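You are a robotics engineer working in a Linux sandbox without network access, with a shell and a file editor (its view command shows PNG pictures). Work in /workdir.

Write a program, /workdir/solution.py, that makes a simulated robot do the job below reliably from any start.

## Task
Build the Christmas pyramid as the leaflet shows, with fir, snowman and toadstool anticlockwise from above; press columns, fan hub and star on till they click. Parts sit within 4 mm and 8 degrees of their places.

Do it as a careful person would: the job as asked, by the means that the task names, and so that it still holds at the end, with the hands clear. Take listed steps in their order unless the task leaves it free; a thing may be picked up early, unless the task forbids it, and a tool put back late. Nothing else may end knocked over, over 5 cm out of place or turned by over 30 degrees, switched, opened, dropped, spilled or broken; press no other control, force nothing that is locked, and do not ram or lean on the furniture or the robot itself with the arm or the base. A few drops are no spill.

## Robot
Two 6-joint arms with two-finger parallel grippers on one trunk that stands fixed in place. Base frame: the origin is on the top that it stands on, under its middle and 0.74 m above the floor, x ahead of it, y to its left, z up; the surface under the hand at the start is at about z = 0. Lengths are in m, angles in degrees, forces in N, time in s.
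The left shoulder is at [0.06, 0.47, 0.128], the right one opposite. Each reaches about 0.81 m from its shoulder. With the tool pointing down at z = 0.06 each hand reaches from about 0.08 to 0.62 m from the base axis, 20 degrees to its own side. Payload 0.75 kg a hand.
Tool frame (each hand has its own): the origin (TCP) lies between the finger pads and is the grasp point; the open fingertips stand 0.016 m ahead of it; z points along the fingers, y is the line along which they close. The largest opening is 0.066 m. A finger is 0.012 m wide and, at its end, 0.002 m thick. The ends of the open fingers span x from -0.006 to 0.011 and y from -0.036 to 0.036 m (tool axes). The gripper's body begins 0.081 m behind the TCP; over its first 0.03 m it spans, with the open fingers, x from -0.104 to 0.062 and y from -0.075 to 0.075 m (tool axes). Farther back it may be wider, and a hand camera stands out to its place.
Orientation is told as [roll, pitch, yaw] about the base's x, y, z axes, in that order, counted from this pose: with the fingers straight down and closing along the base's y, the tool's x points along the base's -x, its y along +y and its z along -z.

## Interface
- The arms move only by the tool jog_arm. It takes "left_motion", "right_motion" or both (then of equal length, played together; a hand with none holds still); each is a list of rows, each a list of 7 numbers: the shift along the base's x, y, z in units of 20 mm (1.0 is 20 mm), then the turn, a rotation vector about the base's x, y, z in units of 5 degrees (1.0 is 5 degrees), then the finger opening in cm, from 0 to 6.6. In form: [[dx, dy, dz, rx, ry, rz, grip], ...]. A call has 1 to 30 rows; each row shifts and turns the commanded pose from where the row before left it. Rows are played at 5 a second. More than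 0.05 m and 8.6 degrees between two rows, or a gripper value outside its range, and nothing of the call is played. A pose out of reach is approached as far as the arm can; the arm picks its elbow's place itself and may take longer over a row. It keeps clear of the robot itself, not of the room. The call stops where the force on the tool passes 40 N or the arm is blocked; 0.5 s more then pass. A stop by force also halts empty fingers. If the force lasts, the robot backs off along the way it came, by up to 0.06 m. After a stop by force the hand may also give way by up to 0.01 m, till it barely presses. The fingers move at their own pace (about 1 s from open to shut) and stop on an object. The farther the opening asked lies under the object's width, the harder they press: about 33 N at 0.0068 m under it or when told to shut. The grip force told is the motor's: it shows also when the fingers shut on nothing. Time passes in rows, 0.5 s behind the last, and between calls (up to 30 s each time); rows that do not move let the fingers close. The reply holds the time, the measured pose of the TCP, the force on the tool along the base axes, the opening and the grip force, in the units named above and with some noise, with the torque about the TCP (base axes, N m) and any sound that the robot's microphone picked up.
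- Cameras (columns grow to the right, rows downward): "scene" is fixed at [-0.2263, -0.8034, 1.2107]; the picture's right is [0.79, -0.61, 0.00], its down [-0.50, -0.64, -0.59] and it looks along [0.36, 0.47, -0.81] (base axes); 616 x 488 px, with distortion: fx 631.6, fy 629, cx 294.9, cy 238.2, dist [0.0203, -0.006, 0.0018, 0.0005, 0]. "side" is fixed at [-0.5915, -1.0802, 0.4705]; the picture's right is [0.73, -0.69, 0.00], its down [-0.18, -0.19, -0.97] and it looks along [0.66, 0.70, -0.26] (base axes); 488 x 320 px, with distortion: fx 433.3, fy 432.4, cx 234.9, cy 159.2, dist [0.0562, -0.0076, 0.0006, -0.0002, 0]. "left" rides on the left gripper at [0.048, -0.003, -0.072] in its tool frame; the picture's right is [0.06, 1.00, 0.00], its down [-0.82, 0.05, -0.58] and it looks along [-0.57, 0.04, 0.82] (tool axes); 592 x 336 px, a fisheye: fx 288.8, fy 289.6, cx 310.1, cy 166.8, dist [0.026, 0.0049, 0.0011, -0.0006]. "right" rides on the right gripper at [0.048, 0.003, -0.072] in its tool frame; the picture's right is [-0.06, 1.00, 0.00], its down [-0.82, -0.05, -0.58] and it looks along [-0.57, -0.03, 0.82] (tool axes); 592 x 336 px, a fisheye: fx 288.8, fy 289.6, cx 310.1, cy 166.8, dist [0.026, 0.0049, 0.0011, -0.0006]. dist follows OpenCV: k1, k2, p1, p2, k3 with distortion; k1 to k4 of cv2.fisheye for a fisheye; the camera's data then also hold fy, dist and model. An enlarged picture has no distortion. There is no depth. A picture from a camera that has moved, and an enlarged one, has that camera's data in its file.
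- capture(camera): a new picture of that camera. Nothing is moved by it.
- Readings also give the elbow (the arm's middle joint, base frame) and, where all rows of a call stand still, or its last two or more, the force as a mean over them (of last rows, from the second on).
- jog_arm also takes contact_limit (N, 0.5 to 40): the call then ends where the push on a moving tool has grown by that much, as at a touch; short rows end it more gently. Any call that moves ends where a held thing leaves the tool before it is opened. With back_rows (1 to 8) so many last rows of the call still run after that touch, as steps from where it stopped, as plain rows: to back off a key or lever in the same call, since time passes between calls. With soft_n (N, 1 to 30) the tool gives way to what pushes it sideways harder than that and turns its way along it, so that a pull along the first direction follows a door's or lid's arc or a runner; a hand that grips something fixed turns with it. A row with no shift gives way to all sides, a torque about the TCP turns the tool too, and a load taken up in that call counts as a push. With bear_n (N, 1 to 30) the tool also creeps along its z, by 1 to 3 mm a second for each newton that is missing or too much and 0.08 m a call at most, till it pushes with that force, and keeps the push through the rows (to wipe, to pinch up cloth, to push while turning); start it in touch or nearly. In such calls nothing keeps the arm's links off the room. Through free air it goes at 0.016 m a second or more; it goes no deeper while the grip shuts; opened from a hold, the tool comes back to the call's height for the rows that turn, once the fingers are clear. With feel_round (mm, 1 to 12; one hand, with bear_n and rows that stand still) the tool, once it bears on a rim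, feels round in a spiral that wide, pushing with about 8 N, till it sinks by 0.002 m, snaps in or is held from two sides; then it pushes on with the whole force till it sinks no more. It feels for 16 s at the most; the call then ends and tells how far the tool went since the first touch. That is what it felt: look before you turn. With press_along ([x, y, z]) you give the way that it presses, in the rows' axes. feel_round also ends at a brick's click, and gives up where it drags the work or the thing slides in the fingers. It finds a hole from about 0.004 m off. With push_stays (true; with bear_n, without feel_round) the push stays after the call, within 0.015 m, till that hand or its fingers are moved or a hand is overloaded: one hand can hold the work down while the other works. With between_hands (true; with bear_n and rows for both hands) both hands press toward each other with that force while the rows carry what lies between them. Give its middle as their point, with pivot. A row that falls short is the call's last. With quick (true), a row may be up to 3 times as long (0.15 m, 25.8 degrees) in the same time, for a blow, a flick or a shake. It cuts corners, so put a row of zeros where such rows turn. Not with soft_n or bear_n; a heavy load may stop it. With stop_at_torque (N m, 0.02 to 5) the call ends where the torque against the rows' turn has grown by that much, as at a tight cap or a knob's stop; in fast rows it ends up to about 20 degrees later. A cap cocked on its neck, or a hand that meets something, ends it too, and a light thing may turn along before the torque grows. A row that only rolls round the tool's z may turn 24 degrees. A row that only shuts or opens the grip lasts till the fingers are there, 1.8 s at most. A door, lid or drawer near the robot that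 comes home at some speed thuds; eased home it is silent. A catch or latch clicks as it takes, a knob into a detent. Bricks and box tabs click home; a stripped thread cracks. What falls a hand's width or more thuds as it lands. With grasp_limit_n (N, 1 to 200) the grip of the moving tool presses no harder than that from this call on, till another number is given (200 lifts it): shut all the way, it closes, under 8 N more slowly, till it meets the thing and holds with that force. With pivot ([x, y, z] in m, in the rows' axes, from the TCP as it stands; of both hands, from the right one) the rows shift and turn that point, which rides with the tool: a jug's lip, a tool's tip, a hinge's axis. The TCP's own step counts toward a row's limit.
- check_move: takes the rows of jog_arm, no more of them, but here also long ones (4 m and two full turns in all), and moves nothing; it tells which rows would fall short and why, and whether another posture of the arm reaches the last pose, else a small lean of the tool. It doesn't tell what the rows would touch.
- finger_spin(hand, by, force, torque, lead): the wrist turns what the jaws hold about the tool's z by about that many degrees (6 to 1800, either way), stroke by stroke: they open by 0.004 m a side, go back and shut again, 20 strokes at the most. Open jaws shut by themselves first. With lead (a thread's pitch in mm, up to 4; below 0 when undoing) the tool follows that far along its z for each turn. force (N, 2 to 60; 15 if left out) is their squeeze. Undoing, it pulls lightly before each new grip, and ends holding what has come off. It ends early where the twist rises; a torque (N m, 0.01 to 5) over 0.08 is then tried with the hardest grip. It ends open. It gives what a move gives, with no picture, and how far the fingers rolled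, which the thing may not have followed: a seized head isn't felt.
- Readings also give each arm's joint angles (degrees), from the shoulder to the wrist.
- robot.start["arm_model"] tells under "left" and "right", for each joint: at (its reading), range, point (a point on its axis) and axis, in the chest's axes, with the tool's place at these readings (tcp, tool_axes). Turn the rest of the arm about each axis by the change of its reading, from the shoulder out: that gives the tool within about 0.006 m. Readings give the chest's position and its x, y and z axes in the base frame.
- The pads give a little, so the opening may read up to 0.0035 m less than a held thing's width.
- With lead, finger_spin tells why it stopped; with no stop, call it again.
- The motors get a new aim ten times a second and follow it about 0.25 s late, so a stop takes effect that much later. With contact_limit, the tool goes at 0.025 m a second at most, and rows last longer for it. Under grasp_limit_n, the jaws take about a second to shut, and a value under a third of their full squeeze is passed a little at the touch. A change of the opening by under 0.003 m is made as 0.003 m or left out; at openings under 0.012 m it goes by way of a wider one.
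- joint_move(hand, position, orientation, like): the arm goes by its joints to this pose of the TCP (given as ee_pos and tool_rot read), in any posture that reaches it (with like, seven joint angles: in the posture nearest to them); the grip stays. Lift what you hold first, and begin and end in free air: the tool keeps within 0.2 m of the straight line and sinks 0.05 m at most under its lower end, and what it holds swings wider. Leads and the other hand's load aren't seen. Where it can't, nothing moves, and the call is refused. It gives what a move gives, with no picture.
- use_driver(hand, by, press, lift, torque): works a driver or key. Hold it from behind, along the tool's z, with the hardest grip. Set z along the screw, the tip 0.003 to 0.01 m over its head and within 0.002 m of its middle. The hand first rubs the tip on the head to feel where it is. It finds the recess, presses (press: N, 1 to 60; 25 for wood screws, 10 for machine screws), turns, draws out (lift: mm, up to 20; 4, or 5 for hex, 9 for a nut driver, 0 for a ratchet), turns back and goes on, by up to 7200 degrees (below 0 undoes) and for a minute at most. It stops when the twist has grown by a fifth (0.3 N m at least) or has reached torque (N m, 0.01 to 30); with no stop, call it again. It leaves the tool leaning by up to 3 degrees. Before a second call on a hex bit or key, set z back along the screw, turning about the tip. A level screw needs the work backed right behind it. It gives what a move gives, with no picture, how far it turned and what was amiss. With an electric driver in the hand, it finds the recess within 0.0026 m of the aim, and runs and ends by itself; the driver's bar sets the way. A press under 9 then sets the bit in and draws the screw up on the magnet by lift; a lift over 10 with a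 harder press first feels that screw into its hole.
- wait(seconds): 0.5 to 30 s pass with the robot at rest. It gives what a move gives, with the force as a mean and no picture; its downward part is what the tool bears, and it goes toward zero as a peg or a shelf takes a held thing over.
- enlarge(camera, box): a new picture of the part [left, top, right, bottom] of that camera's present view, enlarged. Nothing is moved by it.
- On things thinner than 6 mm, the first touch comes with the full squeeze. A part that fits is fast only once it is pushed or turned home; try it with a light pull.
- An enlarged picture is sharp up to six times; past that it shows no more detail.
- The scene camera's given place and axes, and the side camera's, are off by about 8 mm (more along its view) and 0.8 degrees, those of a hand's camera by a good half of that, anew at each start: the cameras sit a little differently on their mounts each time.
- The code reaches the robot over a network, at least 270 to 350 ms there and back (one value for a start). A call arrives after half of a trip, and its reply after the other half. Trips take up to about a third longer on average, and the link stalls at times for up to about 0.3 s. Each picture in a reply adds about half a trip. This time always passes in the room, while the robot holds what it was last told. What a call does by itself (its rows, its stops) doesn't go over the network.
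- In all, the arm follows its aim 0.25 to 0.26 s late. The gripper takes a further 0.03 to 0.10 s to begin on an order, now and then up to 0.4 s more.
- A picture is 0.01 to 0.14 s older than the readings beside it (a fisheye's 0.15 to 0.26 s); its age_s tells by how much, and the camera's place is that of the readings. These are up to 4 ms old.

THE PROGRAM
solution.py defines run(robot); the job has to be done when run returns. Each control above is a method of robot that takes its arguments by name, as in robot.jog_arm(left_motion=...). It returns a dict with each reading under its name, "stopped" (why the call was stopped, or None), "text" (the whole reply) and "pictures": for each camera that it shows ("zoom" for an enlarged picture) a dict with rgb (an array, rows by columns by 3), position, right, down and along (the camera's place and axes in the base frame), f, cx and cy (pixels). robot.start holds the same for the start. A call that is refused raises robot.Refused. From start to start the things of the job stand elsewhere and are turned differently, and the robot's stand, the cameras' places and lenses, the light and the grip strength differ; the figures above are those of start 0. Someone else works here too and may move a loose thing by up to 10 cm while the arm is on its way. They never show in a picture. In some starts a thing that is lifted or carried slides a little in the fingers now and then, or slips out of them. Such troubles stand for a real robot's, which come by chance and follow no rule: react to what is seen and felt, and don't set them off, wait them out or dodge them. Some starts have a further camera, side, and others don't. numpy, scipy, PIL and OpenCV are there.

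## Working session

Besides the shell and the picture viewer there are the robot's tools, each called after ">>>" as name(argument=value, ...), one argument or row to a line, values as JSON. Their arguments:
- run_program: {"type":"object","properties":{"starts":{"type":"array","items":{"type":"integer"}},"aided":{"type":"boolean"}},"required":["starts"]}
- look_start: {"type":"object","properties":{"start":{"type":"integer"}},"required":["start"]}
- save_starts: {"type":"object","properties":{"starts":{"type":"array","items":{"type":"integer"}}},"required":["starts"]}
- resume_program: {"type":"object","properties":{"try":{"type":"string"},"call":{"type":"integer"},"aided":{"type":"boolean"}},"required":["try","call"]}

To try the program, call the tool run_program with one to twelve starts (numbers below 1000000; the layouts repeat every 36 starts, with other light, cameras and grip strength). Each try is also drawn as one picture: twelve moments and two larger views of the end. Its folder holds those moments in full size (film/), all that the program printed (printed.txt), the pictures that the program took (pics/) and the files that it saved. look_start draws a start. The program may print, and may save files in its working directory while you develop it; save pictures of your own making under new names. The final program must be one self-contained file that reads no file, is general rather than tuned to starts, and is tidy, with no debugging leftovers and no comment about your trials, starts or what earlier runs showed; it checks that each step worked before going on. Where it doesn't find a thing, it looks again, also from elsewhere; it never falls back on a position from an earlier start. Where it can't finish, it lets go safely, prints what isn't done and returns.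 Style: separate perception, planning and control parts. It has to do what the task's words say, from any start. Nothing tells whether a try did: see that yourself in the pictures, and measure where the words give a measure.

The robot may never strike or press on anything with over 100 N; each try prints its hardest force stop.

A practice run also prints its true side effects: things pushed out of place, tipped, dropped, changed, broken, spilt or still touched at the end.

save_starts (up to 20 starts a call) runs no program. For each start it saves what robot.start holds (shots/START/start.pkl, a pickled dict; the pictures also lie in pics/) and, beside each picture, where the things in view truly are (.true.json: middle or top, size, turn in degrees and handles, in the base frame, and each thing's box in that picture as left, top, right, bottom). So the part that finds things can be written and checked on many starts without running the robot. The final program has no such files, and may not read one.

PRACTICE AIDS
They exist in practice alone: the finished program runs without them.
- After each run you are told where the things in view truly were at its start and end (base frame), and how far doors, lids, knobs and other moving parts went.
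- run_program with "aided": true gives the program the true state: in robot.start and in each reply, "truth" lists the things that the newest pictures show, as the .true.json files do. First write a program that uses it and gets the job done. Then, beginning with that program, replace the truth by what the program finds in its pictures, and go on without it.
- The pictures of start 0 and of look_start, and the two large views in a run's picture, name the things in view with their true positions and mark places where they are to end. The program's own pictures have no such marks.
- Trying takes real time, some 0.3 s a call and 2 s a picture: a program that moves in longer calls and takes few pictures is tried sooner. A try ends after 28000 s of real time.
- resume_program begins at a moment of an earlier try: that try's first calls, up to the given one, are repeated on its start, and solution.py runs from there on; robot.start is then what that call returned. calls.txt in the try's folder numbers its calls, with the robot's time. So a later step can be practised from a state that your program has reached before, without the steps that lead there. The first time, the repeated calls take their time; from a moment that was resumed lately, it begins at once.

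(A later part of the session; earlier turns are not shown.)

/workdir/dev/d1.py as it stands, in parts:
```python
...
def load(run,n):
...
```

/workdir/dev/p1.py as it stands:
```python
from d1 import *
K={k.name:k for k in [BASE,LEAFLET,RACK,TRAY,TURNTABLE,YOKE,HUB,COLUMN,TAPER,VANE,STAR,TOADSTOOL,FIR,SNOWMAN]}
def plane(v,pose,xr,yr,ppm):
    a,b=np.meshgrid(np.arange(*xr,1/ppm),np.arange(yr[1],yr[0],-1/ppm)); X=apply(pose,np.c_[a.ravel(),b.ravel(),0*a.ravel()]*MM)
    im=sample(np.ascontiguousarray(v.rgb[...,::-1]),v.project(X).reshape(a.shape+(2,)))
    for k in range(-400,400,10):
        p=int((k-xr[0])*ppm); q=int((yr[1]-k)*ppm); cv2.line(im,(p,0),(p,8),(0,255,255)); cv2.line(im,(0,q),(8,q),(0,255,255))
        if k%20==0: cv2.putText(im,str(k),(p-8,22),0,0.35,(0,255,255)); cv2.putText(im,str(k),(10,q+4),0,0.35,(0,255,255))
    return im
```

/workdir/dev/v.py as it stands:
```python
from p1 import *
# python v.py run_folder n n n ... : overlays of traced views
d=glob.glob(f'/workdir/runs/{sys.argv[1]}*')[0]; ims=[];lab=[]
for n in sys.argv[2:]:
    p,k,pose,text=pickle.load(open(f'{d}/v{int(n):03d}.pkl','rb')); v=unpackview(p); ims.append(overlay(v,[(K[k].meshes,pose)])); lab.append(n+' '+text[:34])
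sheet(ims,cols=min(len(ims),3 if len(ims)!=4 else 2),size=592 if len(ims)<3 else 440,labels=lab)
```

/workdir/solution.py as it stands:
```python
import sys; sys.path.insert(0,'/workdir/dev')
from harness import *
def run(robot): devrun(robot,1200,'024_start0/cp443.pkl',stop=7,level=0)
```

View /tmp/a.png

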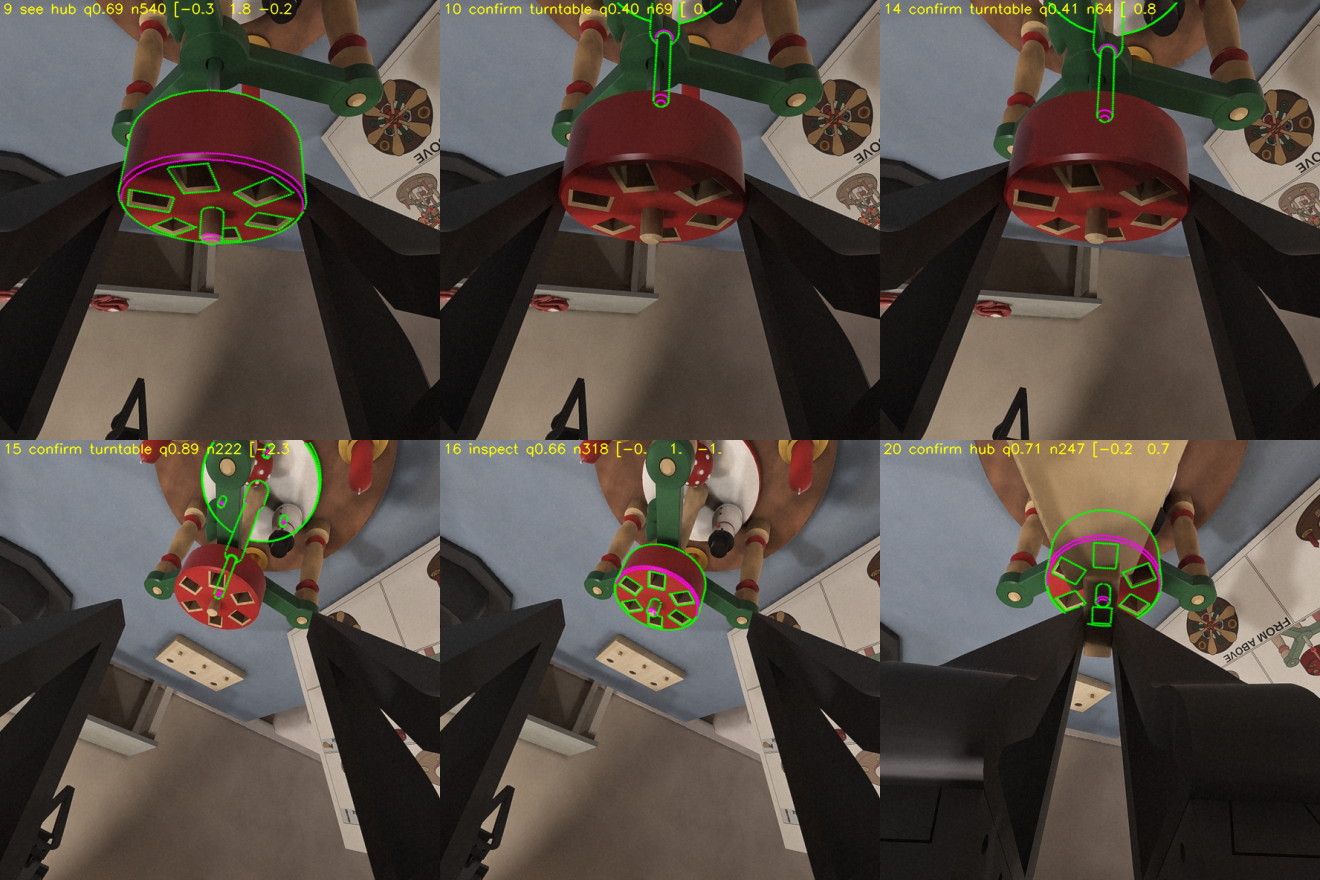

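```bash
cd /workdir; cat runs/025_start0/trace.txt | cut -c1-170; cd dev;  timeout 100 python3 v.py 025 3 16 17 18 20 22
```

```text
 1140 checkpoint 443
 1140 == turn fan -40 by -40 r tilt10v pt[10.0, 0.0, 8.0] c0.4 e78
 1153 see vane q0.89 n285 [ 0.4  1.2 -0.3  0.3 -0.2  0. ] [1]
 1157 land [ 1.4 -0.5 -1.5] j[-0.   0.2 -0.  -0.4 -0.1  0.3]
 1162 land [ 0.6 -0.3  1.1] j[-0.1 -0.2  0.1  0.  -0.1 -0.2]
 1162 see vane q0.88 n707 [-0.2  0.3 -0.5  0.4 -0.2  0.1] [2]
 1162 pad miss [-0.5  0.5  1.8]
 1178 spin hub 0.20 -> 0.29 at 12
 1178 confirm hub q0.67 n402 [-1.   1.2  0.2 -0.2 -0.2 -2.6] [3]
 1178 checkpoint 456
 1178 == vane l tilt20v pt[10.0, 0.0, 8.0] c1.0 e61  at [425.3 416.5  15.8]
 1193 see vane q0.74 n272 [-2.  -1.   0.9 -0.7  0.6  0.1] [4]
 1198 land [ 2.4 -0.3  1.7] j[-0.1 -0.1 -0.4 -0.  -0.  -0.4]
 1203 land [-2.  -0.1 -0. ] j[ 0.1  0.   0.2 -0.   0.3  0.2]
 1203 see vane q0.70 n710 [ 0.2  0.   0.2 -0.5  0.2 -0.2] [5]
 1203 pad miss [ 1.8  0.7 -1. ]
 1204 gap 8.9 of 9.8 force 32.7
 1207 gap 8.9 of 9.8 force 32.8
 1219 gap 8.8 of 9.8 force 33.2
 1219 see vane q0.73 n433 [ 0.3 -0.2 -0.7  1.6  1.2 -0.3] [6]
 1219 spin hub 0.39 -> 0.39 at 0
 1219 confirm hub q0.69 n130 [ 0.2 -1.2 -0.3  0.   0.   1.1] [7]
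 1223 land [-0.1 -0.4 -0.8] j[-0.1  0.   0.1  0.1 -0.2  0.1]
 1226 sink to 11.5: at 14.2 off [-0.5 -1.3] F[0.8, -1.2, 1.1] 
 1228 sink to 5.5: at 7.0 off [ 1.3 -0.4] F[1.9, -6.8, 2.2] 
 1230 sink to -1.0: at 0.7 off [0.3 0.5] F[0.4, -2.6, 0.8] 
 1240 confirm hub q0.73 n210 [-0.4  0.  -0.2 -0.1 -0.   1. ] [8]
 1240 inspect q0.92 n246 [ 0.1  0.7  1.  -0.7 -2.  -0.8] [9]
 1240 checkpoint 478
 1240 == vane l tilt20v pt[10.0, 0.0, 8.0] c3.8 e102 stop at [305.5 250.1  15.7]
 1250 see vane q0.75 n277 [ 1.3  1.4  0.8  0.5  0.  -0. ] [10]
 1255 land [1.  1.  1.4] j[ 0.2 -0.2  0.1  0.1  0.  -0.1]
 1260 land [-0.2 -0.6  0. ] j[-0.1 -0.   0.   0.1 -0.1 -0.1]
 1260 see vane q0.68 n629 [-0.1  1.  -1.1  0.2  0.2  0.3] [11]
 1260 pad miss [-0.2 -0.5  1.8]
 1261 gap 8.8 of 9.8 force 33.5
 1264 gap 8.8 of 9.8 force 32.6
 1269 see vane q0.83 n186 [ 2.2 -0.1  1.4  0.9 -0.3 -2.3] [12]
 1278 checkpoint 492
 1278 == vane l tilt30v pt[15.0, 0.0, 7.0] c3.5 e52  at [261.  251.   15.8]
 1280 see vane q0.79 n248 [-1.4  0.3  0.5  0.3  0.1  1.5] [13]
 1285 land [-0.1 -0.6  1.2] j[-0.1 -0.4  0.1  0.  -0.2 -0.2]
 1285 see vane q0.77 n573 [-0.3  0.1 -0.4  0.1  0.1  0.1] [14]
 1285 pad miss [0.6 0.3 1.6]
 1287 gap 8.9 of 9.8 force 33.0
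 1289 gap 8.9 of 9.8 force 33.0
 1298 gap 8.8 of 9.8 force 33.4
 1298 see vane q0.66 n212 [-1.   0.8  0.  -0.1  0.5 -1.1] [15]
 1298 spin hub 0.38 -> 0.38 at 0
 1298 confirm hub q0.79 n237 [ 0.9 -1.2 -0.2  0.1  0.2 -0.9] [16]
 1302 land [ 0.3 -0.9  0. ] j[ 0.   0.3 -0.6 -0.1  0.3  0.1]
 1306 land [ 0.1 -0.9 -0.3] j[-0.  -0.   0.1 -0.  -0.3  0.1]
 1310 land [-0.9  1.2 -0.1] j[-0.1  0.  -0.1  0.2  0.5 -0.3]
 1314 land [-0.4  1.2  0.4] j[ 0.  -0.4  0.6 -0.1 -0.2 -0. ]
 1317 land [ 0.3 -0.3 -0.5] j[-0.1  0.1  0.   0.3 -0.1 -0.2]
 1320 sink to 11.5: at 16.3 off [ 0.2 -0.7] F[0.2, -2.2, 1.2] 
 1322  bear: at 16.4 F[-2.4, 6.5, -1.9] 
 1324 gap 8.8 of 9.8 force 33.0
 1324 see vane q0.68 n209 [-0.1 -0.   0.1  0.6  0.  -0.4] [17]
 1324 confirm hub q0.79 n234 [ 0.1  0.2  0.1 -0.  -0.  -0. ] [18]
 1328 land [ 0.2 -1.3  0.3] j[-0.1  0.3 -0.6  0.   0.2  0.1]
 1332 land [-0.9  1.2 -0.5] j[-0.1 -0.1  0.2  0.1  0.2 -0.3]
 1336 land [ 0.9 -0.4 -0.9] j[ 0.   0.1 -0.   0.  -0.2  0.2]
 1339 land [-1.   0.6 -0.4] j[ 0.  -0.2  0.3 -0.2  0.  -0. ]
 1343 land [ 0.4 -0.9  1.1] j[ 0.1 -0.2  0.2 -0.1 -0.5  0. ]
 1346 sink to 11.5: at 14.9 off [-0.3  0.8] F[-0.8, 2.3, -0.9] 
 1347  bear: at 12.1 F[-2.3, 5.7, -2.8] 
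 1350 sink to 5.5: at 4.1 off [-0.3  1. ] F[0.8, -2.8, 0.1] 
 1352 sink to -1.0: at 0.6 off [ 0.7 -0.3] F[-0.5, 1.8, -0.1] 
 1362 spin hub 0.38 -> 0.47 at -120
 1362 confirm hub q0.64 n382 [-0.7  0.3  0.7 -0.1  0.1  0.6] [19]
 1362 inspect q0.17 n144 [-0.1 -0.1 -0.8  4.9  1.5  0.2] [20]
 1368 confirm hub q0.52 n312 [-0.9 -0.   0.5  0.   0.   0.4] [21]
 1368 inspect q0.18 n142 [-0.2 -0.  -1.2  6.1  0.9  1.3] [22]
 1368 checkpoint 527
```

View /tmp/a.png

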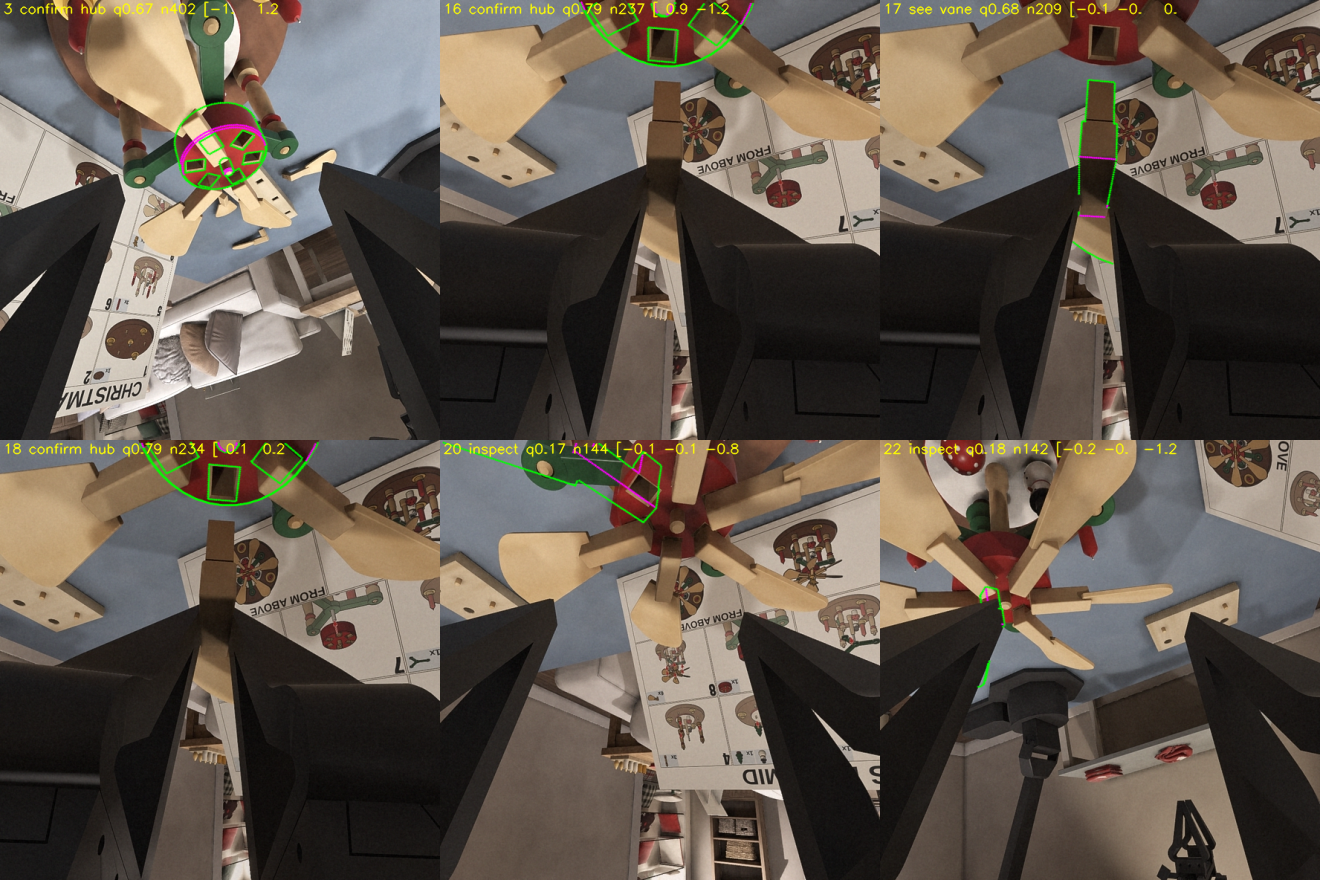

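```bash
cd /workdir; ls -ld --time-style=full-iso runs/0[12]*/ | awk '{print $7,$9}' | tail -22; ls -l --time-style=full-iso runs/025_start0/*.pkl | awk '{print $7,$9}' | sort | sed 's/runs.025_start0.//' | tr '\n' ' '; ps aux --sort=-%cpu | head -5 | cut -c1-200; free -g
```

```text
15:44:26.708906420 runs/015_start0/
15:44:24.268906317 runs/015_start1/
15:45:03.856907987 runs/015_start3/
23:36:56.150102153 runs/017_start0/
23:40:43.706111750 runs/018_start0/
23:41:09.354112832 runs/018_start1/
23:41:07.618112759 runs/018_start2/
23:40:39.090111556 runs/018_start3/
23:41:07.438112751 runs/018_start4/
23:40:43.058111723 runs/018_start5/
23:51:35.406139238 runs/019_start0/
23:52:02.498140381 runs/019_start1/
23:51:37.098139309 runs/019_start10/
23:51:31.454139071 runs/019_start3/
23:51:47.958139767 runs/019_start5/
23:51:34.490139199 runs/019_start7/
00:10:47.254187821 runs/020_start0/
00:15:37.526200064 runs/021_start0/
00:21:02.222213759 runs/022_start0/
00:31:38.882240613 runs/023_start0/
00:46:00.026276934 runs/024_start0/
00:56:48.990304307 runs/025_start0/
00:52:35.353553604 cp443.pkl 00:52:42.995580240 v001.pkl 00:52:48.552435355 v002.pkl 00:53:06.910600226 v003.pkl 00:53:06.912260017 cp456.pkl 00:53:17.574295389 v004.pkl 00:53:24.147513694 v005.pkl 00:53:40.241055885 v006.pkl 00:53:40.874296372 v007.pkl 00:54:10.256375314 v008.pkl 00:54:10.315643566 v009.pkl 00:54:10.317465598 cp478.pkl 00:54:17.864427966 v010.pkl 00:54:24.007648980 v011.pkl 00:54:32.450529718 v012.pkl 00:54:38.950232767 cp492.pkl 00:54:41.705062778 v013.pkl 00:54:45.752639583 v014.pkl 00:54:57.350299598 v015.pkl 00:54:57.932750135 v016.pkl 00:55:24.402894868 v017.pkl 00:55:24.475335459 v018.pkl 00:56:10.348961811 v019.pkl 00:56:10.399033897 v020.pkl 00:56:15.297637330 v021.pkl 00:56:15.350371138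 v022.pkl 00:56:15.352252149 cp527.pkl 00:56:15.502720887 log.pkl USER       PID %CPU %MEM    VSZ   RSS TTY      STAT START   TIME COMMAND
root         1  0.2  0.3  65332 13372 ?        S<Ll Dec26   2:25 /process_api --firecracker-init --addr 0.0.0.0:2024 --max-ws-buffer-size 32768 --block-local-connections --log-vsock-port 5002 --contro
root      3363  0.2  0.0      0     0 ?        I    Dec26   0:13 [kdamond.0]
root      3359  0.0  0.0      0     0 ?        I    Dec26   0:01 [kworker/1:2-virtio_vsock]
               total        used        free      shared  buff/cache   available
Mem:               3           0           3           0           0           3
Swap:              0           0           0
```

```bash
cd /workdir; for d in runs/018_start* runs/019_start* runs/020_start0 runs/022_start0 runs/023_start0; do echo $d $(grep -h "^calls" $d/printed.txt) $(tail -1 $d/calls.txt | cut -c1-60) $(stat -c %y $d/solution.py | cut -c12-19)  $(stat -c %y $d/log.pkl | cut -c12-19); done; head -5 runs/025_start0/calls.txt | cut -c1-200; python3 - <<'E'
import pickle,collections,numpy as np
log=pickle.load(open('/workdir/runs/025_start0/log.pkl','rb'))
t=None; tot=collections.Counter(); n=collections.Counter()
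for name,k,r in log:
    rows=len(k.get('left_motion',k.get('right_motion',[])))
    if t is not None and 'time_s' in r: print(name[:3],rows,round(r['time_s']-t,1),end=' | ')
    t=r.get('time_s',t)
E
```

```text
runs/018_start0 73 157.8 s jog_arm 23:38:29 23:40:35
runs/018_start1 95 193.2 s jog_arm 23:38:29 23:41:00
runs/018_start2 74 172.3 s jog_arm 23:38:54 23:40:58
runs/018_start3 72 158.4 s jog_arm 23:38:27 23:40:30
runs/018_start4 73 165.8 s jog_arm 23:38:54 23:40:58
runs/018_start5 74 163.5 s jog_arm 23:38:30 23:40:34
runs/019_start0 68 155.3 s enlarge 23:48:21 23:51:26
runs/019_start1 69 169.2 s enlarge 23:48:42 23:51:52
runs/019_start10 70 164.3 s enlarge 23:48:22 23:51:27
runs/019_start3 69 158.6 s enlarge 23:48:19 23:51:21
runs/019_start5 69 161.5 s enlarge 23:48:40 23:51:38
runs/019_start7 71 173.0 s enlarge 23:48:17 23:51:24
runs/020_start0 calls 69 real 164 69 176.6 s jog_arm 00:07:52 00:10:38
runs/022_start0 calls 59 real 225 127 311.1 s jog_arm 00:16:59 00:20:46
runs/023_start0 calls 199 real 513 319 815.5 s enlarge 00:22:42 00:31:17
1 0.9 s joint_move
2 3.4 s jog_arm
3 4.4 s joint_move
4 6.8 s jog_arm
5 11.3 s jog_arm
jog 30 6.9 | jog 16 4.6 | jog 19 4.6 | jog 1 1.8 | jog 22 5.3 | jog 1 1.0 | jog 11 3.0 | jog 9 2.9 | jog 1 1.6 | jog 16 5.2 | jog 30 6.9 | jog 14 3.7 | jog 16 4.5 | jog 19 4.8 | jog 1 1.7 | jog 9 2.6 | jog 30 7.0 | jog 19 4.6 | jog 14 4.8 | jog 7 2.3 | jog 8 2.4 | jog 8 2.4 | jog 1 1.1 | jog 1 1.2 | jog 11 3.1 | jog 8 2.7 | jog 1 1.6 | jog 30 8.1 | jog 5 1.8 | jog 16 4.7 | jog 19 4.7 | jog 1 1.9 | jog 9 2.7 | jog 18 4.5 | jog 12 3.8 | jog 1 1.0 | jog 1 1.3 | jog 11 3.0 | jog 8 2.6 | jog 16 4.5 | jog 1 1.9 | jog 9 2.7 | jog 30 7.0 | jog 2 1.4 | jog 14 4.7 | jog 14 3.7 | jog 14 3.6 | jog 14 3.7 | jog 14 3.6 | jog 8 2.4 | jog 5 2.0 | jog 8 2.5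 | jog 14 4.2 | jog 14 3.6 | jog 14 3.7 | jog 14 3.6 | jog 14 3.7 | jog 8 2.7 | jog 5 1.8 | jog 8 2.6 | jog 7 2.2 | jog 1 1.1 | jog 1 1.3 | jog 11 3.2 | jog 6 2.1 | jog 1 1.7 | jog 19 6.1 | 
```

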